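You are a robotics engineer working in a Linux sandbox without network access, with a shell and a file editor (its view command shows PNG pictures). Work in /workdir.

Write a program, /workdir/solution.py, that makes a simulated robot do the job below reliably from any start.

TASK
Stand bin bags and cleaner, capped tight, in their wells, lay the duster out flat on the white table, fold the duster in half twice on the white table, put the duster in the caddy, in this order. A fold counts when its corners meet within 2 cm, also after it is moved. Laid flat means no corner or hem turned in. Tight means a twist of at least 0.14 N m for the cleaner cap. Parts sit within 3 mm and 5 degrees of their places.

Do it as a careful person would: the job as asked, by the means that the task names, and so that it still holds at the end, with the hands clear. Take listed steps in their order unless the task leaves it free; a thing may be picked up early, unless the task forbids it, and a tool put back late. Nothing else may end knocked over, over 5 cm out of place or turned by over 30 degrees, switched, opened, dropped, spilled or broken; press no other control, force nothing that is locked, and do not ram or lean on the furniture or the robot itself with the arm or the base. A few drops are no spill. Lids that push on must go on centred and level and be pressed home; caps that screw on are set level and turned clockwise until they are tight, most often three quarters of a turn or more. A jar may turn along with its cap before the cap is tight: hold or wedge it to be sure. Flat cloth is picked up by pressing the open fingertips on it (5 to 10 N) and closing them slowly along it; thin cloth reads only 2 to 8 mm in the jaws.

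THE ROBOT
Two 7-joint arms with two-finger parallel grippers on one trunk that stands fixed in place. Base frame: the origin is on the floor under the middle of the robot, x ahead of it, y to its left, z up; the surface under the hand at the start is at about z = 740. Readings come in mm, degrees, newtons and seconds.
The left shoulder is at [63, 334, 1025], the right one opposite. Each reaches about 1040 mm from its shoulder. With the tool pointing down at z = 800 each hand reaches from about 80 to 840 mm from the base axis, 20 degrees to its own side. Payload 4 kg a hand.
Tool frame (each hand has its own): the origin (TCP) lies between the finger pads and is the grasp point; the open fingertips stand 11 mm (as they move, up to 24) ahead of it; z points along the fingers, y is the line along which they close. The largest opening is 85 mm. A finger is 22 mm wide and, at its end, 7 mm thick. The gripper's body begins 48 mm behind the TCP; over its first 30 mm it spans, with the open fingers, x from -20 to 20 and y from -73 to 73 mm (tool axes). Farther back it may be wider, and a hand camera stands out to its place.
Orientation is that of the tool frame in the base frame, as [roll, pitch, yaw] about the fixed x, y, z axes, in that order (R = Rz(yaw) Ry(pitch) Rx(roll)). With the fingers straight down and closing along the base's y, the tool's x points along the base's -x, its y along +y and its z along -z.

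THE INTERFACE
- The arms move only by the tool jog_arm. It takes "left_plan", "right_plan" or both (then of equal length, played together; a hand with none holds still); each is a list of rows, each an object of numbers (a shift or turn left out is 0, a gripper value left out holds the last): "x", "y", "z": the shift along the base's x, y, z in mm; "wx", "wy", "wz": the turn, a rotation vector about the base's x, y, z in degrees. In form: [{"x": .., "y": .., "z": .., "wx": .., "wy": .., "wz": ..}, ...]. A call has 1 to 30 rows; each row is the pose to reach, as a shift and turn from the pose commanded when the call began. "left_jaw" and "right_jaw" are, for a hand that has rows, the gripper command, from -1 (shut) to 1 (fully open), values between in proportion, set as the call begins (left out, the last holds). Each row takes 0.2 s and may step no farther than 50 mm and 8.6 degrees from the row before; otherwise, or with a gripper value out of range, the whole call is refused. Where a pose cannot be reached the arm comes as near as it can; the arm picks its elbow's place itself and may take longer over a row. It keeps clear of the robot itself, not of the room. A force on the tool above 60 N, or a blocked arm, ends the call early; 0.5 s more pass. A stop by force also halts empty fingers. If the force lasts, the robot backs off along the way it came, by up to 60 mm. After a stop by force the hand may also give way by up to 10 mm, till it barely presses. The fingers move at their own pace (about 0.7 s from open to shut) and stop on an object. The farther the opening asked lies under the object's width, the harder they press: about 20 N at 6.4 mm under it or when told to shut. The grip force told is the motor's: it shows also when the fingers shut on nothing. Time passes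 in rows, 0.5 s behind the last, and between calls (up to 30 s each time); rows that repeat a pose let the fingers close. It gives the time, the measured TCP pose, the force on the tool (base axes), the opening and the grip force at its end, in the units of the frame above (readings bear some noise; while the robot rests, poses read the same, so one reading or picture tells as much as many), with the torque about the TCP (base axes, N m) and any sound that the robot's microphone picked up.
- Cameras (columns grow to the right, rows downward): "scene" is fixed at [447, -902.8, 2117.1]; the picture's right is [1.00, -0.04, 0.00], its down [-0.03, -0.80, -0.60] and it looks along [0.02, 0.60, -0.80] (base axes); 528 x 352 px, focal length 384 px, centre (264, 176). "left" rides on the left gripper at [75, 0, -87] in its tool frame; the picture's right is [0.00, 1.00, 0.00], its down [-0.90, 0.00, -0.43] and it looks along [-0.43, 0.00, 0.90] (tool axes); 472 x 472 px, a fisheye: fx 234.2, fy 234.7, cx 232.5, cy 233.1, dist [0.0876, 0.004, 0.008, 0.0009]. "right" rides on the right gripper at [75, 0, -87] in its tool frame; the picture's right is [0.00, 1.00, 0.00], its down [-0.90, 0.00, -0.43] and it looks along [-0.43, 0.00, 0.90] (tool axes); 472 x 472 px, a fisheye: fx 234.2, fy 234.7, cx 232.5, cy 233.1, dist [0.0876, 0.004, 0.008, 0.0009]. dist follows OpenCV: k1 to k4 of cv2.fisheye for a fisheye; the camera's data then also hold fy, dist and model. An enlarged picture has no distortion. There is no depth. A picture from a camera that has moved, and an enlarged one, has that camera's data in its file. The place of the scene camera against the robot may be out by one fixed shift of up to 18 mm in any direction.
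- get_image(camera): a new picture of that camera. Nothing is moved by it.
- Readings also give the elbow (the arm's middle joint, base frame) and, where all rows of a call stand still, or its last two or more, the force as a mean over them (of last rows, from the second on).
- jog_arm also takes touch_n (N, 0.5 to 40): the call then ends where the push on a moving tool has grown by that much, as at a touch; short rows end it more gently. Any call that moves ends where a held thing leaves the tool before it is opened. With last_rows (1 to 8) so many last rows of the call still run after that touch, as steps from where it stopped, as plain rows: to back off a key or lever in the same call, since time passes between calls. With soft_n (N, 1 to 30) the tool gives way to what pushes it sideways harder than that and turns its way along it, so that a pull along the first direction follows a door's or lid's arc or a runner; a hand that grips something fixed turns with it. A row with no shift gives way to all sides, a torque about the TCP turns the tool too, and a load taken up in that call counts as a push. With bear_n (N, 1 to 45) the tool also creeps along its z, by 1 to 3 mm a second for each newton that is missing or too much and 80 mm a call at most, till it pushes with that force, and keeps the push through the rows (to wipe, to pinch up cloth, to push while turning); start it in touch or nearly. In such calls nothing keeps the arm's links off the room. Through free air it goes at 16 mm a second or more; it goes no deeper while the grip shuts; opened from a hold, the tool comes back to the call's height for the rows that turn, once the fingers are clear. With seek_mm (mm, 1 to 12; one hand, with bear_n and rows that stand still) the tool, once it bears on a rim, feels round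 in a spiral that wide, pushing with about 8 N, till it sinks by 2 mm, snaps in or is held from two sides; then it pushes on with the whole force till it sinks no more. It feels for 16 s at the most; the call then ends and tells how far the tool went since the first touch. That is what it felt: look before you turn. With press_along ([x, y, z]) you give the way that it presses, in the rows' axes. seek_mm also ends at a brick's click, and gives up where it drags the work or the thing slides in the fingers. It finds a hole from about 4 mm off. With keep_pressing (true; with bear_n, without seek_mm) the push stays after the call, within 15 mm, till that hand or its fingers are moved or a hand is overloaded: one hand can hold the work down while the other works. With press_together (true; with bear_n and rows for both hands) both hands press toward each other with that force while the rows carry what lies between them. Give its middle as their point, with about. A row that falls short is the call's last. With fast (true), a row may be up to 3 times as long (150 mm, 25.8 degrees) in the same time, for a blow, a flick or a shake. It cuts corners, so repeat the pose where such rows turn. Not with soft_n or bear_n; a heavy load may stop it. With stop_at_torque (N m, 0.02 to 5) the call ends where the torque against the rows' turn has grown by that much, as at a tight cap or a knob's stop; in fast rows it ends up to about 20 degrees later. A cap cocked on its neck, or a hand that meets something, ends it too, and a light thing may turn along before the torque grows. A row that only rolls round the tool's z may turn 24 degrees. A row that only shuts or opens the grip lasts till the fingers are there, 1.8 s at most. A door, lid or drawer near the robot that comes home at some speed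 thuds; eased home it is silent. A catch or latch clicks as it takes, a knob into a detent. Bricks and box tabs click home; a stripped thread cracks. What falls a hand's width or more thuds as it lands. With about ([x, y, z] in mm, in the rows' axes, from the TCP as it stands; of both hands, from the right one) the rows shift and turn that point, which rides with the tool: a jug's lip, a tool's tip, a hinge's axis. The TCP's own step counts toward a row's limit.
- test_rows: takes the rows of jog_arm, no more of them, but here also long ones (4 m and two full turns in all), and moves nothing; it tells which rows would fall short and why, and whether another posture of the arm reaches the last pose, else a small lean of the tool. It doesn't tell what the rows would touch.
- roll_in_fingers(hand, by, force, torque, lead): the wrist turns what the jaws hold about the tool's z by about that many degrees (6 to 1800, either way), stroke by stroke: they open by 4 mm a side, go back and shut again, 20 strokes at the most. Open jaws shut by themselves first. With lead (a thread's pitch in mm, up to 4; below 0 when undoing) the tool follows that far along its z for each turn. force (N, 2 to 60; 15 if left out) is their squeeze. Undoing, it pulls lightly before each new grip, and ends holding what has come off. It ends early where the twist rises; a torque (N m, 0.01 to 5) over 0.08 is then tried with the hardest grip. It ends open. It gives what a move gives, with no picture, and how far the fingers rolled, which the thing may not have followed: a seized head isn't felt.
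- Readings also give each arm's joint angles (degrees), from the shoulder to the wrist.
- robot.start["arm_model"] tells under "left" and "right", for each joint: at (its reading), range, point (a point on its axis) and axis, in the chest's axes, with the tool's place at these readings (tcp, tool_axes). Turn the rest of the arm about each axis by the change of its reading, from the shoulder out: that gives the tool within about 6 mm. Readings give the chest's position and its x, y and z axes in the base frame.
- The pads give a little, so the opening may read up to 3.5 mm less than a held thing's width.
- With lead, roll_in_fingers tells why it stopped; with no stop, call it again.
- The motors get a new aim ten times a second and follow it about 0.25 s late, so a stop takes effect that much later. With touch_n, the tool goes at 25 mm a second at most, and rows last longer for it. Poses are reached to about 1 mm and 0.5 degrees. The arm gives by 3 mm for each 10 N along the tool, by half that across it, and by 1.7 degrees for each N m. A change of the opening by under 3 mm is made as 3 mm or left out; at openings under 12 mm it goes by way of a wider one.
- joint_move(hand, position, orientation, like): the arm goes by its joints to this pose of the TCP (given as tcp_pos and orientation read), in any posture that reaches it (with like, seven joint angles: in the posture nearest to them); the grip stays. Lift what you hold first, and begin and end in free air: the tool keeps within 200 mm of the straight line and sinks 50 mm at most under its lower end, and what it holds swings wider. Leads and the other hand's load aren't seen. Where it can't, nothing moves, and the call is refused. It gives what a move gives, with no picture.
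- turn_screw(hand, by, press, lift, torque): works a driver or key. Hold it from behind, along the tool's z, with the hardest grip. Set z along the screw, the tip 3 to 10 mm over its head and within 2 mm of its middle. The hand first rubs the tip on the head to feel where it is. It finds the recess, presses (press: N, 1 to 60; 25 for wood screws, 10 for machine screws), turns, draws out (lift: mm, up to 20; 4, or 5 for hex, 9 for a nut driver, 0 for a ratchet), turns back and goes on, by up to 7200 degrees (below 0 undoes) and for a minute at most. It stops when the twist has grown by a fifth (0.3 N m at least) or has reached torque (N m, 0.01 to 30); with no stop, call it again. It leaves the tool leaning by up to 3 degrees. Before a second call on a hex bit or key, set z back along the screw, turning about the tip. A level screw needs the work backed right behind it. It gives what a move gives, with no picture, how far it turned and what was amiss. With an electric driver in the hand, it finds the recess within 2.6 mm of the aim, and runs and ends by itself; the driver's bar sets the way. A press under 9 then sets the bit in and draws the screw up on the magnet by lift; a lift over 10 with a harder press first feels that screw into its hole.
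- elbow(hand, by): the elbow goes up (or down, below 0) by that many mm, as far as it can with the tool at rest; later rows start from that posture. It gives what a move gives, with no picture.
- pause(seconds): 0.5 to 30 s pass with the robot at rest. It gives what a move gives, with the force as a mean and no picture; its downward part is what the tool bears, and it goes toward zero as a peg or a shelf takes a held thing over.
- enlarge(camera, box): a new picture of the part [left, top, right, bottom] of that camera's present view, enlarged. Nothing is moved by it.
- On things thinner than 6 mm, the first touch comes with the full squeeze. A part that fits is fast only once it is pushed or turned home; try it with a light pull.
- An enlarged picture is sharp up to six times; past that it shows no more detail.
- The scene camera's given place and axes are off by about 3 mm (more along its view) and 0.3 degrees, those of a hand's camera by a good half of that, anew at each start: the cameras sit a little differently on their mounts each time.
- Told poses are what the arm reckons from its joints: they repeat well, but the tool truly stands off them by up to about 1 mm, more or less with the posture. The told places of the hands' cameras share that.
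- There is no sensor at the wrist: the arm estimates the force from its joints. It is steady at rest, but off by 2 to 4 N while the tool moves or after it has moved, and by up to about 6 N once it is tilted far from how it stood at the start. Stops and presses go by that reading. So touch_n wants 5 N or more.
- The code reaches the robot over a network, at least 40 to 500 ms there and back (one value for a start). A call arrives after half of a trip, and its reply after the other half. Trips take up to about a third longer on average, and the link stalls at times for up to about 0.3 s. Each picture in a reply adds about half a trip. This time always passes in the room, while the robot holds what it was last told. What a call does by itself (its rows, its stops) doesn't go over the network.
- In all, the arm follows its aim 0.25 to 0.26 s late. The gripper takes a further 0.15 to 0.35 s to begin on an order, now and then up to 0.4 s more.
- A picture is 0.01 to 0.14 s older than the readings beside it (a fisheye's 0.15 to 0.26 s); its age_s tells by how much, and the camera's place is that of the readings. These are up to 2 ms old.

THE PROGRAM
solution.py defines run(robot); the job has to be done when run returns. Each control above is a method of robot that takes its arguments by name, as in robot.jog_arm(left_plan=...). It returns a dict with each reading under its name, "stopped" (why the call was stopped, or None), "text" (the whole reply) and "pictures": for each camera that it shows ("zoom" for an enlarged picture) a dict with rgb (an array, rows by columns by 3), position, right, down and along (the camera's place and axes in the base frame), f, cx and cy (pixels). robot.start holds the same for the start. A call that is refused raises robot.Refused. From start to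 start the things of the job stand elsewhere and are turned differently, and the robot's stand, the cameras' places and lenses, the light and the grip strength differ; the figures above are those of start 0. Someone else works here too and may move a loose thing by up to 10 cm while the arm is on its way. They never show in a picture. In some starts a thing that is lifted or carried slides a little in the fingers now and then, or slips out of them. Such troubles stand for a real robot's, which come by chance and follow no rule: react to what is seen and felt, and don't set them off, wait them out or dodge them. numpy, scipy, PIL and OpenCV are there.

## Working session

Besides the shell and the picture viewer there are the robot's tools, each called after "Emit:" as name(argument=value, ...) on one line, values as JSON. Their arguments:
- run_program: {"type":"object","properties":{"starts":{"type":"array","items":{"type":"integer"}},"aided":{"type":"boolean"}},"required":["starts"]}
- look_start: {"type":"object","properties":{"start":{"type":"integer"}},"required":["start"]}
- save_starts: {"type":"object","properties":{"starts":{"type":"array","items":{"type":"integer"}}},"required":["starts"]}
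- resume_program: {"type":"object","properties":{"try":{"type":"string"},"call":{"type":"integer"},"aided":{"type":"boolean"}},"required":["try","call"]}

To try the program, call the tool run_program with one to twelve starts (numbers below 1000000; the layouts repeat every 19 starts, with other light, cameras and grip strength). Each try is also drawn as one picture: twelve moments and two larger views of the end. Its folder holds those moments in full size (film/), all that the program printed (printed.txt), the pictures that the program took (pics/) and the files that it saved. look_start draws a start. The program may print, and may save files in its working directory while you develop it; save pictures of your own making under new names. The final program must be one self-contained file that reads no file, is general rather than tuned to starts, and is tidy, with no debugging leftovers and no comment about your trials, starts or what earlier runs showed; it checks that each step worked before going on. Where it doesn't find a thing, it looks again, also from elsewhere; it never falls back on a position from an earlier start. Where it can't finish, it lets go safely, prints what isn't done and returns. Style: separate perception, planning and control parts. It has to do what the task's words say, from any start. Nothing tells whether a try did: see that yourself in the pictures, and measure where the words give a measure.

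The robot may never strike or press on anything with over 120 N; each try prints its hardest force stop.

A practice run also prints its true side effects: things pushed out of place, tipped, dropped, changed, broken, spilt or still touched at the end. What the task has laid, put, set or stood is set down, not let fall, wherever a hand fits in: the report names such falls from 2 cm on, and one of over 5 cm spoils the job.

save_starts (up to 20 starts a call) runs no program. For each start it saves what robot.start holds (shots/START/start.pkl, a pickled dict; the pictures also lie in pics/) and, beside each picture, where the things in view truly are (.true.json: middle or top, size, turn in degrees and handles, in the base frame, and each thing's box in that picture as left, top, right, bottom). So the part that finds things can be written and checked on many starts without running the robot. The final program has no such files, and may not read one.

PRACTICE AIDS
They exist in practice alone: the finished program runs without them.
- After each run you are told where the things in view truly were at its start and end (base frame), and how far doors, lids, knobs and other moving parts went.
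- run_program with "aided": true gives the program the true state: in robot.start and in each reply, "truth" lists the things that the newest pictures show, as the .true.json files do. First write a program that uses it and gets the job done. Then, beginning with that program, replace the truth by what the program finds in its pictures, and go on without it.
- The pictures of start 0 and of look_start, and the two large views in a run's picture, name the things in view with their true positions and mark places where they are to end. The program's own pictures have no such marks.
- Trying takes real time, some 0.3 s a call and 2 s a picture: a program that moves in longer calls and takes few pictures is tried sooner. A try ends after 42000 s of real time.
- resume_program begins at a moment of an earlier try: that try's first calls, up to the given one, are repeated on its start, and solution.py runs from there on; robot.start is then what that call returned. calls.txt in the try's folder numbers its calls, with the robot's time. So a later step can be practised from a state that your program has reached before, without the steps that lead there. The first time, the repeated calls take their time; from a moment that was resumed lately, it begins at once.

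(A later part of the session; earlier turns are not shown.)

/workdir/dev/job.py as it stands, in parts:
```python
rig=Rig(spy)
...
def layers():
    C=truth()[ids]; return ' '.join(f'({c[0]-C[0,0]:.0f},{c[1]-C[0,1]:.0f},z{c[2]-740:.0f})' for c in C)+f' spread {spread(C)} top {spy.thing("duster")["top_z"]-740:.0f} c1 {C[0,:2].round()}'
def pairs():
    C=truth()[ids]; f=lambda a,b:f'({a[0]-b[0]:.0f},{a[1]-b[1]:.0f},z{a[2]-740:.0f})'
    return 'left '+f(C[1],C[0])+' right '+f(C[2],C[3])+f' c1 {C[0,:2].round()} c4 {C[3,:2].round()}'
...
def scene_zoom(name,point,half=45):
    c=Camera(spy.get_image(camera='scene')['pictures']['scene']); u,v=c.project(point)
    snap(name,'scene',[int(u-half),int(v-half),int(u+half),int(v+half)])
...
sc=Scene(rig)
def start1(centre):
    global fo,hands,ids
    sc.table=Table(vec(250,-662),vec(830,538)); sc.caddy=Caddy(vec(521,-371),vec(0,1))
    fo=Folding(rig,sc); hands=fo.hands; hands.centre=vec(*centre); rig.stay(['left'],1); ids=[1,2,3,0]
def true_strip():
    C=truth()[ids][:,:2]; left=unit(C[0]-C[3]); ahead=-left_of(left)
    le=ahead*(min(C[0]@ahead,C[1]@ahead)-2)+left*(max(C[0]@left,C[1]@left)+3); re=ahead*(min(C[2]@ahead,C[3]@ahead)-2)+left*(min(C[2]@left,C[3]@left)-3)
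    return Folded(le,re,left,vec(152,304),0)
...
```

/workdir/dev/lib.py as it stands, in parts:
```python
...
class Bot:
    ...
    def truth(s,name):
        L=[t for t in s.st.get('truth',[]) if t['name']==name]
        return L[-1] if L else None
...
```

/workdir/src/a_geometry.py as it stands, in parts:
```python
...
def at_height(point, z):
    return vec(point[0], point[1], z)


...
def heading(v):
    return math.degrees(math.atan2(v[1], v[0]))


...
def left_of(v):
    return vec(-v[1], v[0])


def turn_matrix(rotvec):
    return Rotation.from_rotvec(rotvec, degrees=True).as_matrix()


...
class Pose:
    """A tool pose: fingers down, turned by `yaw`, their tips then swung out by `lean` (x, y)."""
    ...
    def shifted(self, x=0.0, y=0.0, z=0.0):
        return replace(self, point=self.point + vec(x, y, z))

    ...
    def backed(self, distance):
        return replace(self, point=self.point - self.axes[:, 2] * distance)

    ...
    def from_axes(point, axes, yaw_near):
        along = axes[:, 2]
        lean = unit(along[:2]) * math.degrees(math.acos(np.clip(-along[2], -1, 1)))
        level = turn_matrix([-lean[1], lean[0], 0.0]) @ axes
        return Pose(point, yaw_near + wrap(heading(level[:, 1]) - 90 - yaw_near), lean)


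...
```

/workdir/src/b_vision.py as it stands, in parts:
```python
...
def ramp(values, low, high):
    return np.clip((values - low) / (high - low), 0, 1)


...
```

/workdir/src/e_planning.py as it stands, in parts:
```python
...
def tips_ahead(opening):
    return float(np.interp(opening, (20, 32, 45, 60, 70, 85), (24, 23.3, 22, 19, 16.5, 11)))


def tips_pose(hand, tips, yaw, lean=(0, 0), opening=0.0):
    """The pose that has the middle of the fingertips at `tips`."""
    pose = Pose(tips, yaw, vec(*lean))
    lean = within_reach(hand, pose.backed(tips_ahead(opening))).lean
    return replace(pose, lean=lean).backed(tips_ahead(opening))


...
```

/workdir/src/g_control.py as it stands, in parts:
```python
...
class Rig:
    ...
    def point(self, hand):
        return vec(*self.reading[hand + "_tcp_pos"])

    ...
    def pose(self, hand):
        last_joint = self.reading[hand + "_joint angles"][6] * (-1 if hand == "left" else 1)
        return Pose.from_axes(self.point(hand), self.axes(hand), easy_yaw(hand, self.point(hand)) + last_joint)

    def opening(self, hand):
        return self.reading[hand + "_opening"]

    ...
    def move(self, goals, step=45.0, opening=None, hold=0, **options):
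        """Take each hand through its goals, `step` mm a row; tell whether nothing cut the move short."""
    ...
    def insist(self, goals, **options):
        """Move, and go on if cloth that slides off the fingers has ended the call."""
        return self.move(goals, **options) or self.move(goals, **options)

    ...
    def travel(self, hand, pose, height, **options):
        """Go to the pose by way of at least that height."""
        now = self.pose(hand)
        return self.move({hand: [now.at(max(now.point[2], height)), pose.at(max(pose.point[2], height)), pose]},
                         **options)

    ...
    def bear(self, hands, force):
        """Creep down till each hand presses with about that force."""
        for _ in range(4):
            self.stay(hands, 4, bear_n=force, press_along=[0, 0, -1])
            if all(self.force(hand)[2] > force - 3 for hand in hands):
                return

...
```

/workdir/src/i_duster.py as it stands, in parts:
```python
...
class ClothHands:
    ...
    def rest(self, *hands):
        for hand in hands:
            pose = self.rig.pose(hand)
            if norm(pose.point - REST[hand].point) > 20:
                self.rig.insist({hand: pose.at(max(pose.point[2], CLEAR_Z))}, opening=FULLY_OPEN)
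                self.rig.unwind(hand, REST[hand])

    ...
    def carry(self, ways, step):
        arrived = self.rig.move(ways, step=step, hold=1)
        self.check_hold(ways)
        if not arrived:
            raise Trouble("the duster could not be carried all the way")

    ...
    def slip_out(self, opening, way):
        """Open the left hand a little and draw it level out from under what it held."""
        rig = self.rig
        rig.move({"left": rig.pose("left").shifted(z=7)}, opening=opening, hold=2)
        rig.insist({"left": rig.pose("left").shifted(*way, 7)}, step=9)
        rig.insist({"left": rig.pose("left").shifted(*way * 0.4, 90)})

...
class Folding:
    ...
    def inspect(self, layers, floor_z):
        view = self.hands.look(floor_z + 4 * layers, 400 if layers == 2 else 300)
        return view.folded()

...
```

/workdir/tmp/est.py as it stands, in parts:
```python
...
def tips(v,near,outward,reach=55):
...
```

```bash
cd /workdir && cat src/h_things.py
```

```text
# ----------------------------------------------------------------------
# Looking round
# ----------------------------------------------------------------------

CLEAR_Z = 960.0
REST = {"left": Pose(vec(400, 540, 1050), 200.0), "right": Pose(vec(430, -400, 1050), 180.0)}


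class Scene:
    """What has been seen on the table, and the looks that find it."""

    def __init__(self, rig):
        self.rig = rig
        self.table = None
        self.caddy = None
        self.standing = {}
        self.lying = {}
        self.load = None

    def without(self, *things):
        return {thing: top for thing, top in self.standing.items() if thing not in things}

    def go(self, pose, opening=None):
        """Take the right hand to the pose over whatever stands in the way, and check its load."""
        if not self.load:
            self.rig.travel("right", pose, CLEAR_Z, opening=opening, hold=1)
            return
        height = passing_height(self.rig.pose("right"), pose, self.load, self.standing, self.caddy)
        self.rig.travel("right", pose, height, step=30, hold=1)
        self.check_load()

    def check_load(self):
        if self.rig.opening("right") < self.load.width - 6:
            thing, self.load = self.load.thing, None
            self.rig.stay(["right"], 2, opening=self.rig.opening("right") + 10)
            raise Trouble(f"the {thing.name} is not between the fingers")

    def look_from(self, target, distance, yaw=180.0):
        if self.load:
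            distance = max(distance, WELL_RIM_Z + 20 + self.load.hang - CAMERA_ON_TOOL[2] - target[2])
        self.go(viewing_pose("right", target, distance, yaw), opening=FULLY_OPEN)

    def locate_table(self):
        for place in ((430, 300), (370, 420), (470, 500), (330, 340)):
            self.rig.move({"left": Pose(vec(*place, 1050), 180.0)}, hold=1)
            self.table = find_table(self.rig.picture("left"))
            if self.table:
                self.rig.move({"left": REST["left"]})
                return
        raise Trouble("the white table's edges were not found")

    def locate_caddy(self):
        """Find the caddy from above its middle, where its rim is its outline."""
        spots = [self.table.low + spot for spot in vec((290, 300), (290, 550), (400, 200), (150, 350))]
        middle = self.caddy.middle if self.caddy else spots.pop(0)
        for _ in range(8):
            target = at_height(middle, CADDY_RIM_Z)
            self.look_from(target, 305)
            outline = blue_patch([self.rig.picture("right"), self.rig.close_up("right", target, (135, 175))],
                                 self.table)
            if outline is None:
                if not spots:
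                    break
                middle = spots.pop(0)
                continue
            caddy, middle = fit_caddy(outline), (outline.min(0) + outline.max(0)) / 2
            if caddy and norm(caddy.middle - target[:2]) < 70:
                self.caddy = caddy
                return
        raise Trouble("the caddy was not found")

    def top_of(self, thing, near, yaw=180.0, reach=25.0):
        """The middle of the thing's top, seen from straight above; None if it is not near there."""
        for look in range(4):
            self.look_from(near, 175, yaw)
            camera = self.rig.close_up("right", near, reach + thing.radius)
            top, clearness = find_rims(camera, thing, near, reach)
            if clearness > 0.5 and norm(top - near) < 5:
                return top
            if clearness > 0.35 and norm(top - near) >= 5:
                near, reach = top, 12.0
            elif look == 0 or clearness > 0.35:
                yaw += 40 if yaw < 200 else -40
            else:
                break
        return None

    def locate_well(self, well):
        """The well's rim, seen with the hand over the tray."""
        for _ in range(3):
            near = at_height(self.caddy.place(*WELL_PLACES[well]), WELL_RIM_Z)
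            top = self.top_of(well, near, heading(self.caddy.to_tray), reach=10.0)
            if top is not None:
                return top
            self.locate_caddy()
        raise Trouble(f"the {well.name} was not found")

    def calibrate_camera(self):
        """Measure how far the right camera's view is off, by seeing one well from two sides."""
        first = self.locate_well(SMALL_WELL)
        first_axes = self.rig.axes("right")
        second = self.top_of(SMALL_WELL, first, self.rig.pose("right").yaw + 170, reach=8.0)
        if second is not None:
            error = np.linalg.solve((first_axes - self.rig.axes("right"))[:2, :2], (first - second)[:2])
            if norm(error) < 6:
                self.rig.camera_error["right"] += np.append(error, 0)

    def side_views(self, depth, places):
        """Slanting views to both sides from each place along the table, `depth` in from its near edge."""
        views = []
        for along in places:
            self.look_from(at_height(self.table.low + vec(depth, along), TABLE_Z), 320)
            views += [SideView(self.rig.enlarged("right", box), self.table)
                      for box in ([25, 30, 255, 260], [215, 30, 445, 260])]
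        return views

    def survey(self, things):
        """Find the things, standing or lying, looking from more places while one is missing."""
        self.standing = self.without(*things)
        self.lying = {}
        area = self.table.low, self.table.low + vec(520, 820)
        views = []
        for depth, places in ((170, (80, 250, 420, 590)), (330, (650, 450, 250, 80)), (90, (160, 340, 520, 720))):
            views += self.side_views(depth, places)
            things = [thing for thing in things if not self._stands(thing, likely_places(views, thing, *area))
                      and not self._lies(thing, likely_places(views[-8:], thing, *area,
                                                              level_axes(range(0, 360, 15)), step=6.0))]
            if not things:
                return
        raise Lost(f"the {things[0].name} was not found on the table")

    def _stands(self, thing, places):
        for match, middle, _ in places[:3]:
            top = self.top_of(thing, at_height(middle, TABLE_Z + thing.height)) if match > 0.3 else None
            if top is not None:
                self.standing[thing] = top
                return True
        return False

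    def _lies(self, thing, places):
        return any(match > 0.25 and self.sees_lying(thing, middle) for match, middle, _ in places[:3])

    def sees_lying(self, thing, near):
        """Whether the thing, seen from straight above, lies on its side near there."""
        for _ in range(3):
            self.look_from(near, 260)
            views = [SideView(self.rig.close_up("right", near, 120), self.table)]
            _, middle, axis = likely_places(views, thing, near - 50, near + 50, level_axes(range(0, 360, 10)))[0]
            places = likely_places(views, thing, middle - 8, middle + 8,
                                   level_axes(heading(axis) + np.arange(-24, 25, 2)), step=1.0)
            places = [place for place in places if place[0] > max(places[0][0] - 0.04, 0.5)]
            if not places:
                return False
            middle, axis = (np.mean([place[part] for place in places], axis=0) for part in (1, 2))
            if norm(middle - near) < 20:
                self.lying[thing] = middle, unit(axis)
                return True
            near = middle
        return False

    def locate(self, thing):
        """The thing's top as it stands now, searched for anew if it has moved; None if it lies on its side."""
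        top = self.top_of(thing, self.standing[thing]) if thing in self.standing else None
        if top is not None:
            self.standing[thing] = top
        elif not (thing in self.lying and self.sees_lying(thing, self.lying[thing][0])):
            self.survey([thing])
        return self.standing.get(thing)


# ----------------------------------------------------------------------
# Bin bags and cleaner
# ----------------------------------------------------------------------

class Stowing:
    """Stands the bin bags and the cleaner, capped tight, in their wells."""

    LEAST_TWIST = 0.22

    def __init__(self, rig, scene):
        self.rig, self.scene = rig, scene

    def persist(self, step, *arguments, tries=5):
        """Do the step, and begin it anew with empty hands as long as it meets trouble."""
        for left in reversed(range(tries)):
            try:
                return step(*arguments)
            except Trouble as trouble:
                print(f"Trouble: {trouble}.")
                self.free_hands()
                if not left or isinstance(trouble, Lost):
                    raise

    def free_hands(self):
        if self.scene.load:
            try:
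                self.set_on_table(self.rig.point("right")[:2])
            except Trouble as trouble:
                print(f"Trouble: {trouble}.")
        self.let_go_of_bottle()
        self.scene.go(self.rig.pose("right").at(CLEAR_Z))

    # Picking and placing

    def pick(self, thing):
        rig, scene, hold = self.rig, self.scene, HOLDS[thing]
        top = self.upright_top(thing)
        opening = hold.width + 26
        pose = clearest_grasp("right", top + vec(0, 0, hold.hang - thing.height), opening, scene.without(thing),
                              scene.caddy)
        scene.go(pose.at(top[2] + 35), opening)
        rig.aim("right", pose.at(top[2] + 35))
        if not rig.move({"right": pose}, touch_n=10):
            raise Trouble(f"the fingers met something on their way round the {thing.name}")
        if not self.closes_on(hold.width):
            raise Trouble(f"the fingers did not close on the {thing.name}")
        scene.load = hold
        del scene.standing[thing]

    def closes_on(self, width):
        """Shut the right hand; if it holds nothing that wide, open it again and say so."""
        self.rig.stay(["right"], 3, opening=0)
        if abs(self.rig.opening("right") - width + 1) < 4:
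            return True
        self.rig.stay(["right"], 2, opening=width + 24)
        return False

    def lower(self, place, rim_z, floor_z):
        """Lower the load past `rim_z` till it stands on `floor_z`; tell whether it got over halfway."""
        rig, hang = self.rig, self.scene.load.hang
        above = Pose(at_height(place, rim_z + hang + 14), rig.pose("right").yaw)
        self.scene.go(above)
        rig.aim("right", above)
        for seek in (rim_z > floor_z, False):
            rig.move({"right": rig.pose("right").at(floor_z + hang + 1)}, touch_n=7, step=3)
            self.scene.check_load()
            rig.stay(["right"], 3, bear_n=6)
            if rig.point("right")[2] - hang < max((rim_z + floor_z) / 2, TABLE_Z + 12):
                return True
            if seek:
                rig.stay(["right"], 2, bear_n=10, seek_mm=6)
        return False

    def let_go(self, floor_z):
        rig, scene = self.rig, self.scene
        hold, scene.load = scene.load, None
        scene.standing[hold.thing] = at_height(rig.point("right"), floor_z + hold.thing.height)
        rig.stay(["right"], 2, opening=hold.width + 22)
        rig.move({"right": rig.pose("right").at(CLEAR_Z)}, step=30)

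    def set_on_table(self, wanted, room=100):
        scene = self.scene
        for _ in range(3):
            spot = free_spot(wanted, scene.table, scene.caddy, scene.standing, room)
            if self.lower(spot, TABLE_Z, TABLE_Z):
                break
            wanted = spot + vec(60, 40)
        self.let_go(TABLE_Z)

    def stand_in_well(self, thing, well):
        scene = self.scene
        self.pick(thing)
        rim = scene.locate_well(well)
        if not self.lower(rim, WELL_RIM_Z, CADDY_FLOOR_Z):
            raise Trouble(f"the {thing.name} did not go down into the {well.name}")
        self.let_go(CADDY_FLOOR_Z)
        top = scene.top_of(thing, scene.standing[thing], reach=12.0)
        scene.locate_caddy()
        if top is None or norm(top[:2] - scene.caddy.place(*WELL_PLACES[well])) > 10:
            raise Trouble(f"the {thing.name} is not seen upright in the {well.name}")

    # Things that have slipped and fallen over

    def upright_top(self, thing):
        """The thing's top, once it stands the right way up."""
        scene = self.scene
        for _ in range(5):
            top = scene.locate(thing)
            if top is None:
                self.stand_up(thing)
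            elif thing is CAP and shows_hollow(self.rig.close_up("right", top, 25), top):
                self.turn_cap_over(top)
            else:
                return top
        raise Trouble(f"the {thing.name} could not be stood up")

    def work_site(self, *things):
        """A free spot beside the caddy that both hands reach."""
        scene = self.scene
        wanted = vec(max(scene.table.low[0] + 90, 400), scene.caddy.middle[1] + 240)
        return free_spot(wanted, scene.table, scene.caddy, scene.without(*things), 140)

    def stand_up(self, thing):
        rig, scene = self.rig, self.scene
        site = self.work_site(thing) + vec(20, 60)
        self.shift_fallen(thing, *scene.lying.pop(thing), site)
        if not scene.sees_lying(thing, at_height(site, TABLE_Z + thing.radius)):
            raise Trouble(f"the {thing.name} is not where it was laid")
        middle, axis = scene.lying.pop(thing)
        if thing in (BOTTLE, CAPPED):
            label = middle + axis * (np.mean(thing.marked) - thing.height / 2)
            self.straddle(at_height(label - axis * 52, TABLE_Z + 27), axis, 2 * thing.radius)
            if self.closes_on(2 * thing.radius):
                rig.stay(["right"], 2, opening=2 * thing.radius + 24)
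            else:
                middle, axis = 2 * label - middle, -axis
        grip_height = min(92.0, 0.76 * thing.height)
        self.tip(thing, middle + axis * (grip_height - thing.height / 2), axis, grip_height)
        scene.standing[thing] = at_height(middle + axis * (grip_height - thing.height / 2), TABLE_Z + thing.height)

    def turn_cap_over(self, top):
        site = self.work_site(CAP) + vec(20, 60)
        del self.scene.standing[CAP]
        self.shift_fallen(CAP, top, vec(0, 1, 0), site)
        self.tip(CAP, at_height(site, top[2] - 5), vec(0, -1, 0), CAP.radius)
        self.tip(CAP, at_height(site, TABLE_Z + CAP.radius), vec(0, -1, 0), CAP.height - 5)
        self.scene.standing[CAP] = at_height(site, top[2])

    def straddle(self, point, axis, width, then_turn=0.0):
        """Bring the open fingers down on both sides of something that runs along `axis`."""
        pose = Pose(point, yaw_closing_along("right", point, vec(-axis[1], axis[0]), then_turn))
        self.scene.go(pose.shifted(z=60), width + 24)
        self.rig.move({"right": pose}, touch_n=12)

    def shift_fallen(self, thing, middle, axis, site):
        """Lay the thing along y on the site, where the hand can lean over it from either end."""
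        rig, scene = self.rig, self.scene
        turn, width = wrap(90 - heading(axis), 180), 2 * thing.radius
        for aside in (0, 16, -16):
            self.straddle(at_height(middle + vec(-axis[1], axis[0], 0) * aside, TABLE_Z + 27), axis, width, turn)
            if self.closes_on(width):
                break
        else:
            raise Trouble(f"the fingers did not close on the fallen {thing.name}")
        scene.load = Hold(replace(thing, radius=thing.height / 2 + 10), 31, width)
        scene.go(Pose(at_height(site, TABLE_Z + 50), rig.pose("right").yaw + turn))
        scene.load = None
        self.put_down(TABLE_Z + 24, width)

    def tip(self, thing, point, axis, rest_height):
        """Turn the thing a quarter, so that the end toward `axis` comes up and `point` rests that high."""
        rig, width = self.rig, 2 * thing.radius
        yaw = yaw_closing_along("right", point, vec(-axis[1], axis[0]))
        before = Pose(point, yaw, -45 * axis[:2]).backed(12)
        after = Pose(at_height(point, TABLE_Z + rest_height + 25), yaw, 45 * axis[:2]).backed(12)
        self.scene.go(before.backed(55), width + 24)
        rig.move({"right": before}, touch_n=12)
        if not self.closes_on(width):
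            raise Trouble(f"the fingers did not close on the fallen {thing.name}")
        rig.move({"right": [before.at(after.point[2]), after]}, step=25, hold=1)
        self.put_down(after.point[2] - 28, width)

    def put_down(self, lowest, width):
        rig = self.rig
        rig.move({"right": rig.pose("right").at(lowest)}, touch_n=6, step=3)
        rig.stay(["right"], 2, opening=width + 24)
        clear = rig.pose("right").backed(55)
        rig.move({"right": [clear, clear.at(CLEAR_Z)]}, step=[15, 45])

    # The cap

    def cap_cleaner(self):
        """Stand the bottle where both hands reach it, hold it, set the cap on and turn it tight."""
        scene = self.scene
        if CAPPED not in scene.standing:
            site = self.work_site(BOTTLE)
            if BOTTLE not in scene.standing or norm(scene.standing[BOTTLE][:2] - site) > 30:
                self.pick(BOTTLE)
                self.set_on_table(site, 140)
            self.pick(CAP)
            self.hold_bottle(BOTTLE)
            self.set_cap_on()
        else:
            self.hold_bottle(CAPPED)
        self.tighten_cap()
        self.let_go_of_bottle()

    def hold_bottle(self, bottle):
        rig, scene = self.rig, self.scene

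        def seen():
            top = scene.top_of(bottle, scene.standing[bottle])
            if top is None:
                del scene.standing[bottle]
                raise Trouble("the bottle is not where it was set down")
            scene.standing[bottle] = top
            return side_hold(top)

        hold = seen()
        rig.move({"left": [Pose(at_height(hold.point + vec(0, 260, 0), CLEAR_Z), hold.yaw, hold.lean * 0.7),
                           hold.backed(75).shifted(z=60), hold.backed(75)]}, opening=FULLY_OPEN)
        hold = seen()
        rig.aim("left", hold.backed(70))
        if not rig.move({"left": hold}, touch_n=10):
            raise Trouble("the left hand met something on its way round the bottle")
        rig.stay(["left"], 3, opening=0)
        if abs(rig.opening("left") - 2 * bottle.radius + 2) > 4:
            raise Trouble("the left hand did not close on the bottle")
        seen()

    def let_go_of_bottle(self):
        rig = self.rig
        pose = rig.pose("left")
        if norm(pose.lean) > 45:
            rig.stay(["left"], 2, opening=FULLY_OPEN)
            rig.move({"left": [pose.backed(75), pose.backed(75).shifted(y=60, z=120), REST["left"]]},
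                     step=[20, 45, 45])

    def set_cap_on(self):
        rig, scene = self.rig, self.scene
        neck = scene.standing[BOTTLE]
        if not self.lower(neck, neck[2], neck[2] - 9):
            raise Trouble("the cap did not go down over the neck")
        rig.stay(["right"], 2, opening=50)
        scene.load = None
        del scene.standing[BOTTLE]
        scene.standing[CAPPED] = at_height(neck, TABLE_Z + CAPPED.height)

    def tighten_cap(self):
        """Turn the cap stroke by stroke till, twice running, it bears a twist well over the one asked for."""
        rig = self.rig
        top = self.scene.standing[CAPPED]
        grip = Pose(top + vec(0, 0, 8), easy_yaw("right", top) + 80)
        firm = 0
        for _ in range(12):
            if norm((rig.point("right") - top)[:2]) > 5:
                self.scene.go(grip.shifted(z=35), 56)
            rig.move({"right": grip}, opening=50)
            rig.aim("right", grip)
            rig.stay(["right"], 2, opening=0)
            if abs(rig.opening("right") - 2 * CAP.radius) > 3:
                raise Trouble("the fingers did not close on the cap")
            rig.stay(["right"], 3, bear_n=8)
            start = rig.point("right")[2]
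            rig.roll("right", -30 if firm else -160, bear_n=8, stop_at_torque=0.45)
            sunk = start - rig.point("right")[2]
            rig.roll("right", -8)
            borne = rig.twist("right") - rig.twist("left")
            rig.stay(["right"], 2, opening=50)
            twist = (borne - rig.twist("right") + rig.twist("left")) / 2
            print(f"Cap stroke: sank {sunk:.1f} mm, twist {twist:.2f} N m.")
            firm = firm + 1 if twist > self.LEAST_TWIST else 0
            grip = grip.shifted(z=-min(max(sunk, 0), 1.5))
            if firm == 2:
                rig.move({"right": rig.pose("right").at(CLEAR_Z)}, step=30)
                return
        raise Trouble("the cap did not get tight")
```

```bash
cd /workdir && cat src/i_duster.py dev/job.py dev/devrig.py
```

```text
# ----------------------------------------------------------------------
# The duster
# ----------------------------------------------------------------------

class ClothHands:
    """Looks at the duster, pinches it and lets it go."""

    def __init__(self, rig, scene):
        self.rig, self.scene = rig, scene
        self.centre = flat_middle(scene.table, scene.caddy) + vec(60, 280)

    def rest(self, *hands):
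        for hand in hands:
            pose = self.rig.pose(hand)
            if norm(pose.point - REST[hand].point) > 20:
                self.rig.insist({hand: pose.at(max(pose.point[2], CLEAR_Z))}, opening=FULLY_OPEN)
                self.rig.unwind(hand, REST[hand])

    def look(self, z=TABLE_Z + 4, distance=400):
        """A sharp view of the whole duster from above its middle."""
        rig, table = self.rig, self.scene.table
        spots = [table.low + spot for spot in vec((200, 650), (250, 950), (250, 300), (400, 650))]
        for _ in range(9):
            hand = "left" if self.centre[1] > table.low[1] + 760 else "right"
            self.rest(other(hand))
            rig.insist({hand: rig.pose(hand).at(max(rig.point(hand)[2], CLEAR_Z))}, opening=FULLY_OPEN)
            rig.unwind(hand, viewing_pose(hand, at_height(self.centre, z), distance))
            rig.stay([hand], 1)
            outline = ClothView([rig.picture(hand)], (table.low + table.high) / 2, TABLE_SIZE / 2 + 30, z, 2).outline()
            if len(outline) < 100:
                if not spots:
                    break
                self.centre = spots.pop(0)
                continue
            low, high = outline.min(0) - 15, outline.max(0) + 15
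            seen_from, self.centre = self.centre, (low + high) / 2
            if norm(self.centre - seen_from) < 80:
                counts = np.ceil((high - low) / 200).astype(int)
                half = (high - low) / counts / 2
                tiles = [rig.close_up(hand, at_height(low + half * (2 * vec(*tile) + 1), z), half + 6)
                         for tile in np.ndindex(*counts)]
                return ClothView([tile for tile in tiles if tile], self.centre, (high - low) / 2, z, 0.7)
        raise Lost("the duster was not found on the table")

    def sight(self, hand, corner, inward, z=TABLE_Z + 4, reach=25):
        """The corner nearest to where one is expected, as the hand's own camera sees it; None if none is."""
        camera = self.rig.close_up(hand, at_height(corner, z), reach + 22)
        tips = ClothView([camera], corner, reach + 22, z, 0.7).corners_near(corner, inward, reach) if camera else []
        return min(tips, key=lambda tip: norm(tip - corner), default=None)

    def hover(self, pinches):
        rig = self.rig
        opening = max(pinch.stack.opening for pinch in pinches.values())
        self.rest(*(hand for hand in HANDS if hand not in pinches))
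        ways = {hand: [pinch.start.at(CLEAR_Z), pinch.start.shifted(z=55)] for hand, pinch in pinches.items()}
        if not rig.move(ways, opening=opening, hold=1):
            raise Trouble("the hands did not get over the duster")

    def pinch(self, pinches, force=7):
        """Press the open fingertips on the duster and close them along it, the inner ones staying put."""
        rig = self.rig
        stack = next(iter(pinches.values())).stack
        rig.move({hand: pinch.start for hand, pinch in pinches.items()}, step=20)
        rig.bear(pinches, force)
        for share in (0.66, 0.33, 0):
            width = stack.ridge + (stack.opening - stack.ridge) * share
            self._slide(pinches, width, width if share else 0, force)
        rig.move({hand: rig.pose(hand).shifted(*pinch.inward * 4, 12) for hand, pinch in pinches.items()}, step=12)
        self.check_hold(pinches)

    def _slide(self, pinches, width, opening, force, shares=(0.15, 0.6, 1)):
        goals = {}
        for hand, pinch in pinches.items():
            now, was = self.rig.pose(hand), self.rig.opening(hand)
            fingertips = now.backed(-tips_ahead(was)).point[2] + was / 2 * math.sin(math.radians(now.lean @ pinch.inward))
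            goals[hand] = [now.toward(pinch.pose(width, fingertips), share) for share in shares]
        self.rig.move(goals, opening=opening, bear_n=force, press_along=[0, 0, -1])

    def check_hold(self, hands):
        if min(self.rig.opening(hand) for hand in hands) < 1.8:
            raise Trouble("the duster is not between the fingers")

    def carry(self, ways, step):
        arrived = self.rig.move(ways, step=step, hold=1)
        self.check_hold(ways)
        if not arrived:
            raise Trouble("the duster could not be carried all the way")

    def release(self, outward, stack, opening, force=5):
        """Pin the duster under one finger of each hand while the other one opens `outward`."""
        rig = self.rig
        rig.bear(outward, force)
        pins = {}
        for hand, way in outward.items():
            pose = rig.pose(hand)
            tips = pose.backed(-tips_ahead(0)).point[:2]
            pins[hand] = Pinch(hand, tips - way * rig.opening(hand) / 2, -way, pose.yaw, stack,
                               tilt=pose.lean @ left_of(-way))
        for width in np.linspace(stack.ridge, opening, 4)[1:]:
            self._slide(pins, width, width, force, shares=(0, 0.5, 1))
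        rig.move({hand: rig.pose(hand).shifted(z=15) for hand in outward}, step=8)
        rig.insist({hand: rig.pose(hand).shifted(z=60) for hand in outward}, step=20)

    def slip_out(self, opening, way):
        """Open the left hand a little and draw it level out from under what it held."""
        rig = self.rig
        rig.move({"left": rig.pose("left").shifted(z=7)}, opening=opening, hold=2)
        rig.insist({"left": rig.pose("left").shifted(*way, 7)}, step=9)
        rig.insist({"left": rig.pose("left").shifted(*way * 0.4, 90)})

    def push(self, place, shift, force=5, opening=60):
        """Press the left hand's fingertips on the folded duster at that place and slide it along."""
        rig = self.rig

        def over(share, z):
            return tips_pose("left", at_height(place + shift * share, z), 180.0, opening=opening)

        self.rest("right")
        rig.travel("left", over(0, TABLE_Z + 55), CLEAR_Z, opening=opening)
        rig.move({"left": over(0, TABLE_Z + 28)}, step=10)
        rig.bear(["left"], force)
        z = rig.pose("left").backed(-tips_ahead(opening)).point[2]
        rig.move({"left": [over(share, z) for share in (0.04, 0.25, 0.5, 0.75, 0.96, 1)]}, step=14,
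                 bear_n=force, press_along=[0, 0, -1])
        rig.insist({"left": [rig.pose("left").shifted(z=rise) for rise in (15, 100)]}, step=[8, 40])

    def let_go(self):
        """Set down whatever the hands still hold of the duster, and take them away."""
        rig = self.rig
        for hand in HANDS:
            pose = rig.pose(hand)
            if 1 < rig.opening(hand) < 25 and pose.point[2] > TABLE_Z + 60:
                over_caddy = self.scene.caddy.gap(pose.point) < 40
                rig.move({hand: pose.at(TABLE_Z + (85 if over_caddy else 50))}, step=25)
        for hand in HANDS:
            if rig.opening(hand) < 25:
                rig.stay([hand], 2, opening=50)
        self.rest(*HANDS)


class Folding:
    """Lays the duster out flat, folds it twice and puts it in the caddy's tray."""

    def __init__(self, rig, scene):
        self.rig, self.scene = rig, scene
        self.hands = ClothHands(rig, scene)
        self.chance = np.random.default_rng(0)

    # Laying out

    def lay_flat(self):
        """Shake the duster out till it lies flat where it can be folded; return its corners."""
        table, caddy = self.scene.table, self.scene.caddy
        middle = flat_middle(table, caddy)
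        for _ in range(24):
            view = self.hands.look()
            corners = view.flat_corners()
            if corners is not None and self._foldable(corners, middle):
                return corners
            try:
                spread = plan_spread(view.hem_runs(), table, caddy, self.chance)
                if spread:
                    self._spread(spread, middle)
                else:
                    self._trail(plan_trail(view, table, caddy, self.chance), middle)
            except Trouble as trouble:
                print(f"Trouble: {trouble}.")
                self.hands.let_go()
        raise Trouble("the duster did not come to lie flat")

    def _foldable(self, corners, middle):
        return (norm(corners.mean(0) - middle) < 40 and abs(heading(corners[1] - corners[0])) < 12
                and self.scene.caddy.gap(corners).min() > 25 and self.scene.table.holds(corners, 4).all())

    def _spread(self, spread, middle):
        hands = self.hands
        hands.hover(spread.pinches)
        hands.pinch(spread.pinches)
        hands.carry(spread.ways(middle), step=[30] + [40] * 5 + [25] * 3)
        hands.centre = middle
        hands.release({hand: vec(-spread.side, 0) for hand in HANDS}, SINGLE, 60)

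    def _trail(self, plan, middle):
        if plan is None:
            raise Trouble("no edge of the duster is within reach")
        hands, (pinch, turn) = self.hands, plan
        hands.hover({"left": pinch})
        hands.pinch({"left": pinch})
        hands.carry({"left": trail_way(pinch, turn, middle)}, step=[30, 45, 45, 30, 25])
        hands.centre = middle + vec(-20, 70)
        hands.release({"left": -direction(heading(pinch.inward) + turn)}, SINGLE, 60)

    # Folding

    def fold_first(self, corners):
        """Lift the duster by its middle line and lay it down double; return the strip that this makes."""
        hands, pinches = self.hands, ridge_pinches(corners)
        edge = strip_edge(self.scene.table, self.scene.caddy)
        hands.hover(pinches)
        hands.pinch(pinches)
        hands.carry(ridge_ways(pinches, edge), step=[25, 25] + [18] * 6)
        hands.centre = edge + vec(DUSTER_SIDE / 4, 0)
        hands.release({hand: vec(1, 0) for hand in HANDS}, RIDGE, 50)
        return self.inspect(2, TABLE_Z)

    def fold_second(self, strip):
        """Turn the strip's right end over onto its left one; return the pack that this makes."""
        hands, pinch = self.hands, end_pinch(strip)
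        hands.hover({"left": pinch})
        hands.pinch({"left": pinch})
        hands.carry({"left": flip_way(pinch, strip)}, step=[40] * 8 + [20] * 2)
        hands.centre = strip.left_end + (strip.ahead - strip.left) * DUSTER_SIDE / 4
        hands.slip_out(26, strip.left * 65)
        return self.inspect(4, TABLE_Z)

    def inspect(self, layers, floor_z):
        view = self.hands.look(floor_z + 4 * layers, 400 if layers == 2 else 300)
        return view.folded()

    # Into the tray

    def put_in_tray(self, pack):
        """Take the pack by its four corners at the table's edge and lay it in the tray."""
        hands, scene = self.hands, self.scene
        scene.locate_caddy()
        clamped = self._clamp(self._slide_to_edge(pack))
        hands.carry({"left": tray_way(clamped, scene.caddy)}, step=[20] * 4 + [35, 20] + [15] * 5)
        hands.centre = scene.caddy.tray
        hands.slip_out(36, unit(self.rig.pose("left").lean) * -52)
        return self.inspect(4, CADDY_FLOOR_Z)

    def _slide_to_edge(self, pack):
        """Slide the pack till its open corner overhangs; return how far to the left its open side then lies."""
        hands = self.hands
        shift = overhang_place(self.scene.table) - pack.left_end
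        goal, depth = pack.middle + shift, pack.size[0]
        for _ in range(3):
            hands.push(pack.middle, shift)
            hands.centre = goal
            pack = self.inspect(4, TABLE_Z)
            shift = goal - pack.middle - vec(pack.size[0] - depth, 0) / 2
            if abs(shift[0]) < 7 and abs(shift[1]) < 30:
                return pack.left_end[1]
        raise Trouble("the folded duster did not slide to the table's edge")

    def _clamp(self, side_y):
        """Shut the left hand on the overhanging corner from above and below; return where it holds."""
        rig, inward = self.rig, direction(CLAMP_HEADING)
        place = vec(self.scene.table.low[0] - 17, side_y - 36)
        grip = clamp_pose(at_height(place, TABLE_Z + 9), 68)
        before = grip.shifted(*inward * -65, -6)
        rig.move({"left": [replace(before.shifted(z=130), lean=grip.lean * 0.6), before.shifted(z=60), before]},
                 opening=76, hold=1)
        if not rig.move({"left": grip.shifted(z=-6)}, step=12, hold=1, touch_n=10):
            rig.move({"left": before})
            raise Trouble("the left hand met something at the table's edge")
        rig.move({"left": grip}, opening=44, hold=1)
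        rig.stay(["left"], 3, opening=0)
        if not 6 < rig.opening("left") < 20:
            rig.stay(["left"], 2, opening=76)
            rig.move({"left": before})
            raise Trouble("the left hand did not close on the duster's corners")
        return place
rig=Rig(spy)
ids=[0,1,2,3]
def set_ids():
    global ids
    o=order(truth()); ids=[o[3],o[0],o[1],o[2]]
def layers():
    C=truth()[ids]; return ' '.join(f'({c[0]-C[0,0]:.0f},{c[1]-C[0,1]:.0f},z{c[2]-740:.0f})' for c in C)+f' spread {spread(C)} top {spy.thing("duster")["top_z"]-740:.0f} c1 {C[0,:2].round()}'
def pairs():
    C=truth()[ids]; f=lambda a,b:f'({a[0]-b[0]:.0f},{a[1]-b[1]:.0f},z{a[2]-740:.0f})'
    return 'left '+f(C[1],C[0])+' right '+f(C[2],C[3])+f' c1 {C[0,:2].round()} c4 {C[3,:2].round()}'
def looked(a,v):
    save('look',v); return f'area {v.area/DUSTER_SIDE**2:.2f} runs {[round(run_length(r)) for r in v.hem_runs()]} corners {len(v.corners)}'
trace(ClothHands,'look',looked)
trace(ClothHands,'pinch',lambda a,r:{h:(p.pin.round().tolist(),round(heading(p.inward)),round(p.yaw),p.stack.layers,rig.opening(h)) for h,p in a[0].items()})
trace(ClothHands,'carry'); trace(ClothHands,'release')
trace(Folding,'_spread',lambda a,r:f'span {a[0].span:.0f} side {a[0].side} turn {a[0].turn:.0f}'); trace(Folding,'_trail')
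trace(Folding,'_slide_to_edge',lambda a,r:(round(r),layers())); trace(Folding,'_clamp',lambda a,r:(rig.opening('left'),layers()))
def snap(name,cam='scene',box=None):
    p=spy.enlarge(camera=cam,box=box)['pictures']['zoom'] if box else spy.get_image(camera=cam)['pictures'][cam]
    spy.show(name,np.ascontiguousarray(p['rgb'][...,::-1]))
def scene_zoom(name,point,half=45):
    c=Camera(spy.get_image(camera='scene')['pictures']['scene']); u,v=c.project(point)
    snap(name,'scene',[int(u-half),int(v-half),int(u+half),int(v+half)])
def variant(options):
    import fcntl
    with open('/workdir/tmp/counter','r+') as f:
        fcntl.flock(f,fcntl.LOCK_EX); n=int(f.read() or 0); f.seek(0); f.write(str(n+1)); f.truncate()
    o=options[n%len(options)]; spy.say('VARIANT',o); return o
def slant(name,corner,floor,views=((105,40),(135,82))):
    cams=[]; t=at_height(corner,floor+10); hands.rest('right')
    for az,el in views:
        rig.travel('left',slanting_view(t,az,el),900,opening=85,hold=2); c=rig.close_up('left',t,48)
        if c: cams.append(c)
    spy.keep(name,([camd(c) for c in cams],corner,floor,ids)); ims=[]
    for c in cams:
        im=np.ascontiguousarray(np.clip(c.rgb*1.2,0,255).astype(np.uint8)[...,::-1])
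        for p in c.project(truth()): cv2.circle(im,tuple(int(a) for a in p),2,(0,0,255),-1)
        ims.append(cv2.resize(im,None,fx=330/im.shape[0],fy=330/im.shape[0]))
    spy.show(name,np.hstack(ims))
def rigid():
    for h in HANDS: rig.unwind(h,REST[h])
    sc.locate_table(); sc.locate_caddy(); sc.calibrate_camera(); sc.survey([ROLL,BOTTLE,CAP])
    st=Stowing(rig,sc); st.persist(st.stand_in_well,ROLL,SMALL_WELL); st.persist(st.cap_cleaner); st.persist(st.stand_in_well,CAPPED,LARGE_WELL)
    spy.say('RIGID',sc.table,sc.caddy,rig.camera_error)
def fmt(f): return f'ends {f.left_end.round()} {f.right_end.round()} turn {heading(f.left)-90:.1f} size {f.size.round()} area {f.area/DUSTER_SIDE**2:.3f}'
sc=Scene(rig)
def start1(centre):
    global fo,hands,ids
    sc.table=Table(vec(250,-662),vec(830,538)); sc.caddy=Caddy(vec(521,-371),vec(0,1))
    fo=Folding(rig,sc); hands=fo.hands; hands.centre=vec(*centre); rig.stay(['left'],1); ids=[1,2,3,0]
def true_strip():
    C=truth()[ids][:,:2]; left=unit(C[0]-C[3]); ahead=-left_of(left)
    le=ahead*(min(C[0]@ahead,C[1]@ahead)-2)+left*(max(C[0]@left,C[1]@left)+3); re=ahead*(min(C[2]@ahead,C[3]@ahead)-2)+left*(min(C[2]@left,C[3]@left)-3)
    return Folded(le,re,left,vec(152,304),0)
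def drape_fold(strip,lean=80,along=66,over=2,stack=DOUBLE):
    p=Pinch.on_edge('left',strip.right_end+strip.ahead*along,strip.left,stack=stack)
    hands.hover({'left':p}); hands.pinch({'left':p}); spy.say('  pinched',pairs(),rig.opening('left'))
    L=strip.left; e=strip.left_end+strip.ahead*along
    W=lambda rows:{'left':[tips_pose('left',at_height(e+L*a,TABLE_Z+z),p.yaw,L*-l) for a,z,l in rows]}
    hands.carry(W(((-215,90,0.2*lean),(-120,190,0.6*lean),(-30,265,lean),(0,275,lean))),step=30); spy.say('  hung',pairs(),rig.pose('left').lean,rig.reading['left_joint angles']); scene_zoom('hung',rig.point('left')-vec(0,0,130),50)
    hands.carry(W(((-20,235,lean),(-70,205,lean))),step=18); spy.say('  touched',pairs())
    hands.carry(W(((-130,150,lean),(-175,110,0.7*lean))),step=20); spy.say('  laid',pairs()); scene_zoom('laid',rig.point('left')-vec(0,0,80),50)
    hands.carry(W(((-175,110,0),)),step=20); spy.say('  upright',pairs())
    c=rig.close_up('left',at_height(e-strip.ahead*20-L*60,TABLE_Z+8),110); v=ClothView([c],e-strip.ahead*20-L*60,110,TABLE_Z+8,0.7); save('mid',v,False)
    s=true_strip(); C=truth()[ids][:,:2]
    end=vec(min(C[0,0],C[1,0])-2,max(C[0,1],C[1,1])+3); e=end+strip.ahead*along
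    hands.carry(W(((-150,112,20),(-110,98,45),(-75,65,60),(over-stack.bite-4,40,60),(over-stack.bite,29,60))),step=20); spy.say('  held',layers())
    hands.centre=end+vec(73,-73); hands.slip_out(26,L*65); spy.say('FOLD2',layers())
def section(name,target,views=((180,22,110),(90,22,110)),half=90):
    t=at_height(target,TABLE_Z+15); ims=[]; hands.rest('right')
    for az,el,h in views:
        eye=t+np.append(direction(az)/math.tan(math.radians(el)),1)*h
        pose=Pose(eye,az+90,direction(az)*-35); pose=replace(pose,point=eye-pose.axes@CAMERA_ON_TOOL)
        rig.travel('left',pose,900,opening=85,hold=2); c=rig.close_up('left',t,half)
        im=np.ascontiguousarray(np.clip(c.rgb*1.5,0,255).astype(np.uint8)[...,::-1])
        for p in c.project(truth()): cv2.circle(im,tuple(int(a) for a in p),2,(0,0,255),-1)
        ims.append(cv2.resize(im,None,fx=500/im.shape[0],fy=500/im.shape[0]))
    spy.show(name,np.hstack(ims)); cv2.imwrite('/workdir/tmp/b.png',np.hstack(ims))
class Film:
    def __init__(s,target,az=200,el=20,h=85,half=75):
        s.t=at_height(target,TABLE_Z+30); s.ims=[]; s.half=half
        eye=s.t+np.append(direction(az)/math.tan(math.radians(el)),1)*h
        pose=Pose(eye,az-90,direction(az)*-30); pose=replace(pose,point=eye-pose.axes@CAMERA_ON_TOOL)
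        rig.travel('right',pose,900,opening=85,hold=2)
    def __call__(s,name):
        rig.stay(['right'],1); c=rig.close_up('right',s.t,s.half)
        # redraw upright
        a=unit(s.t-c.position); r=unit(np.cross(a,[0,0,1])); d=np.cross(a,r)
        v,u=np.mgrid[-55:45:0.33,-80:80:0.33]; P=s.t+u[...,None]*r+v[...,None]*d; px=c.project(P).astype(np.float32)
        im=cv2.remap(np.clip(c.rgb*1.6,0,255).astype(np.uint8)[...,::-1],px[...,0],px[...,1],cv2.INTER_CUBIC)
        cv2.putText(im,name,(4,14),0,0.5,(0,255,255),1); s.ims.append(im); cv2.imwrite('/workdir/tmp/b.png',grid(s.ims,4)); spy.say('  ',name,layers())
def true_flat():
    C=truth()[:,:2]; m=C.mean(0); return np.array([min(C,key=lambda c:abs(wrap(heading(c-m)-a))) for a in (-135,-45,45,135)])
def skew_pinches(corners,dl,dr):
    ends={"left":(corners[2]+corners[3])/2,"right":(corners[0]+corners[1])/2}
    left=unit(ends["left"]-ends["right"]); ahead=-left_of(left)
    return {h:Pinch(h,ends[h]-s*left*12+ahead*d,ahead,heading(left)+90+90*s,RIDGE,centred=True) for h,s,d in zip(HANDS,(1,-1),(dl,dr))}
def fold1(c,dl,dr):
    P=skew_pinches(c,dl,dr); edge=strip_edge(sc.table,sc.caddy)
    hands.hover(P); hands.pinch(P); W=ridge_ways(P,edge)
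    hands.carry({h:w[:1] for h,w in W.items()},step=25); spy.say('  hung',pairs())
    hands.carry({h:w[1:] for h,w in W.items()},step=[25]+[18]*6); spy.say('  laid',pairs())
    hands.centre=edge+vec(73,0); hands.release({h:vec(1,0) for h in HANDS},RIDGE,50); spy.say('FOLD1',dl,dr,pairs())
def flip(strip):
    p=end_pinch(strip); hands.hover({'left':p}); hands.pinch({'left':p}); spy.say('  pinched',pairs(),rig.opening('left'))
    hands.carry({'left':flip_way(p,strip)},step=[40]*8+[20]*2); hands.centre=strip.left_end+(strip.ahead-strip.left)*73
    hands.slip_out(26,strip.left*65); spy.say('FOLD2',layers())
"""development only: logging wrapper"""
import os,re,time,pickle,sys,traceback,json
sys.path.insert(0,'/workdir/dev')
from viz import *
class Spy:
    def __init__(s,robot):
        s._r=robot; s.start=robot.start; s.Refused=robot.Refused; s.n=0; s.t0=time.time(); s.truth=robot.start.get('truth',[]); s.f=open('log.txt','w'); s.t=robot.start.get('t',0)
        s.no=int(re.search(r'start(\d+)',os.getcwd()).group(1)); s.pics=[]
    def say(s,*a):
        print(f'[{s.n} t={s.t:.0f} r={time.time()-s.t0:.0f}]',*a,file=s.f,flush=True)
    def thing(s,name,key=None):
        L=[t for t in s.truth if t['name']==name and (key is None or key in t)]; return L[-1] if L else None
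    def duster(s):
        d=s.thing('duster'); return (str([[int(a) for a in c] for c in d['own_corners']]).replace(' ','')+f" open={d['lies_open']} top={d['top_z']:.0f}") if d else ''
    def __getattr__(s,name):
        def call(**k):
            s.n+=1
            try: r=getattr(s._r,name)(**k)
            except s.Refused as e:
                s.say('REFUSED',name,e); raise
            if r.get('truth'):
                new=r['truth']; names={t['name'] for t in new}; s.truth=[t for t in s.truth if t['name'] not in names]+new
            if 't' in r:
                s.t=r['t']; hs=[h for h in ('left','right') if h+'_plan' in k or k.get('hand')==h] or ['left','right']
                o=f"{name} "+' '.join(f'{a}={round(v,2) if isinstance(v,float) else v}' for a,v in k.items() if not a.endswith('_plan') and a not in('position','orientation','like'))
                for h in hs: o+=f" |{h[0]} n={len(k.get(h+'_plan',[]))} p={r[h+'_tcp_pos']} f={r[h+'_wrist_force']} tz={r[h+'_ft_torque'][2]} o={r[h+'_opening']} g={r[h+'_grip_force']} j={[round(a) for a in r[h+'_joint angles']]}".replace(', ',',')
                extra=[l for l in r['text'].split('\n') if not l.startswith(('left_','right_','t:','chest','left joints','right joints'))]
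                if extra: o+=' !! '+' | '.join(extra)
                print(f'    c{s.n} t={s.t:.1f}',o,'#',s.duster(),file=s.f,flush=True)
            for c,p in r.get('pictures',{}).items():
                s.pics.append((s.n,k.get('camera'),[float(a) for a in p['position']],float(p['f']),float(p['cx']),s.truth))
            return r
        return call
    def keep(s,name,obj):
        pickle.dump(dict(obj=obj,truth=s.truth,call=s.n),open(f'k{s.n:03d}_{name}.pkl','wb'))
    def show(s,name,im): cv2.imwrite(f'v{s.n:03d}_{name}.png',im)
```

```bash
cd /workdir && cat >> dev/job.py <<'EOF'
def end_pose(tips,left,pitch,skew=20):
    ahead=-left_of(left); yaw=heading(left)+90
    axes=turn_matrix(np.append(ahead,0)*-pitch)@turn_matrix(np.append(left,0)*-skew)@Pose(tips,yaw).axes
    return Pose.from_axes(tips,axes,yaw).backed(tips_ahead(0))
def drag(place,shift,yaw=270,turn=0,force=5,opening=70):
    def over(share,z): return tips_pose('left',at_height(place+shift*share,z),yaw+turn*share,opening=opening)
    hands.rest('right'); rig.travel('left',over(0,TABLE_Z+55),CLEAR_Z,opening=opening); rig.move({'left':over(0,TABLE_Z+22)},step=10)
    rig.bear(['left'],force); z=rig.pose('left').backed(-tips_ahead(opening)).point[2]
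    rig.move({'left':[over(s,z) for s in (0.02,0.25,0.5,0.75,0.98,1)]},step=14,bear_n=force,press_along=[0,0,-1])
    rig.insist({'left':[rig.pose('left').shifted(z=r) for r in (15,100)]},step=[8,40])
def to_left_edge(strip,over=30):
    drag(strip.left_end+strip.ahead*70-strip.left*58,vec(0,sc.table.high[1]+over-strip.left_end[1])); spy.say('DRAGGED',pairs(),truth()[ids].round().tolist())
def clamp_end(x,pitch=62,skew=20):
    L=vec(0,1); tips=vec(x,sc.table.high[1]+7,TABLE_Z+5); g=end_pose(tips,L,pitch,skew)
    low=g.shifted(0,-14,-4); before=low.shifted(0,55,0)
    rig.move({'left':[end_pose(tips+vec(0,30,140),L,30,skew),before.shifted(z=60),before]},opening=60,hold=1)
    ok=rig.move({'left':low},step=12,hold=1,touch_n=10)
    rig.move({'left':g.shifted(0,-6,0)},opening=34,hold=1); rig.move({'left':g},opening=0,hold=3)
    spy.say('CLAMPED',ok,rig.opening('left'),pairs(),truth()[ids].round().tolist()); return tips
def clamp_flip(tips,goal,height=95,p0=62,p1=-60,skew=20):
    L=vec(0,1); way=[]
    for share in np.arange(1,13)/12:
        gone=share/3+(1-math.cos(math.pi*share))/3
        way.append(end_pose(tips+(goal-tips)*gone+vec(0,0,height*math.sin(math.pi*share)),L,p0+(p1-p0)*ramp(share,0.0,0.85),skew))
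    return way
EOF
cat > tmp/trials.py <<'EOF'
exec(open('/workdir/dev/job.py').read())
start1((470,0)); spy.say('START',pairs())
to_left_edge(true_strip())
s=true_strip(); tips=clamp_end(s.left_end[0]+60); scene_zoom('clamped',tips,30)
C=truth()[ids]; bite=(C[0,1]+C[1,1])/2-tips[1]; along=tips[0]-(C[0,0]+C[1,0])/2
goal=vec((C[2,0]+C[3,0])/2+along,(C[2,1]+C[3,1])/2+bite,TABLE_Z+29); spy.say(bite,along,goal)
W=clamp_flip(tips,goal)
hands.carry({'left':W[:6]},step=25); spy.say(' top',pairs()); scene_zoom('top',rig.point('left')-vec(0,0,70),40)
hands.carry({'left':W[6:]},step=25); spy.say(' held',layers()); scene_zoom('held',goal+vec(0,60,0),35)
hands.slip_out(26,vec(-0.3,-1)*45); spy.say('FOLD2',layers())
hands.centre=goal[:2]+vec(10,50); fo.inspect(4,TABLE_Z)
EOF
cat dev/lastn.sh; ls runs | tail -5
```

```text
cd /workdir; ds=$(ls -d runs/* | tail -${1:-1})
for d in $ds; do echo "== $d"; grep -v '^    c' $d/log.txt | grep -v -E "\] (look|carry|release|leans)" | cut -c1-${2:-200}; grep '!!' $d/log.txt | sed 's/|.*!!/!!/' | cut -c1-200; done
python3 - $ds <<'PY'
import sys,glob,cv2,numpy as np
rows=[]
for d in sys.argv[1:]:
    ims=[cv2.imread(f) for f in sorted(glob.glob(d+'/v*.png'))]
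    ims=[cv2.resize(i,None,fx=330/i.shape[0],fy=330/i.shape[0],interpolation=cv2.INTER_AREA) for i in ims]
    row=[]
    for i in ims:
        if sum(j.shape[1] for j in row)+i.shape[1]>1700: rows.append(np.hstack(row)); row=[]
        row.append(i)
    if row: rows.append(np.hstack(row))
if not rows: cv2.imwrite("tmp/a.png",np.zeros((20,20,3),np.uint8))
if rows:
    W=max(r.shape[1] for r in rows); cv2.imwrite('tmp/a.png',np.vstack([cv2.copyMakeBorder(r,0,0,0,W-r.shape[1],0) for r in rows]))
PY
067_start1
068_start1
069_start1
070_start1
071_start1
```

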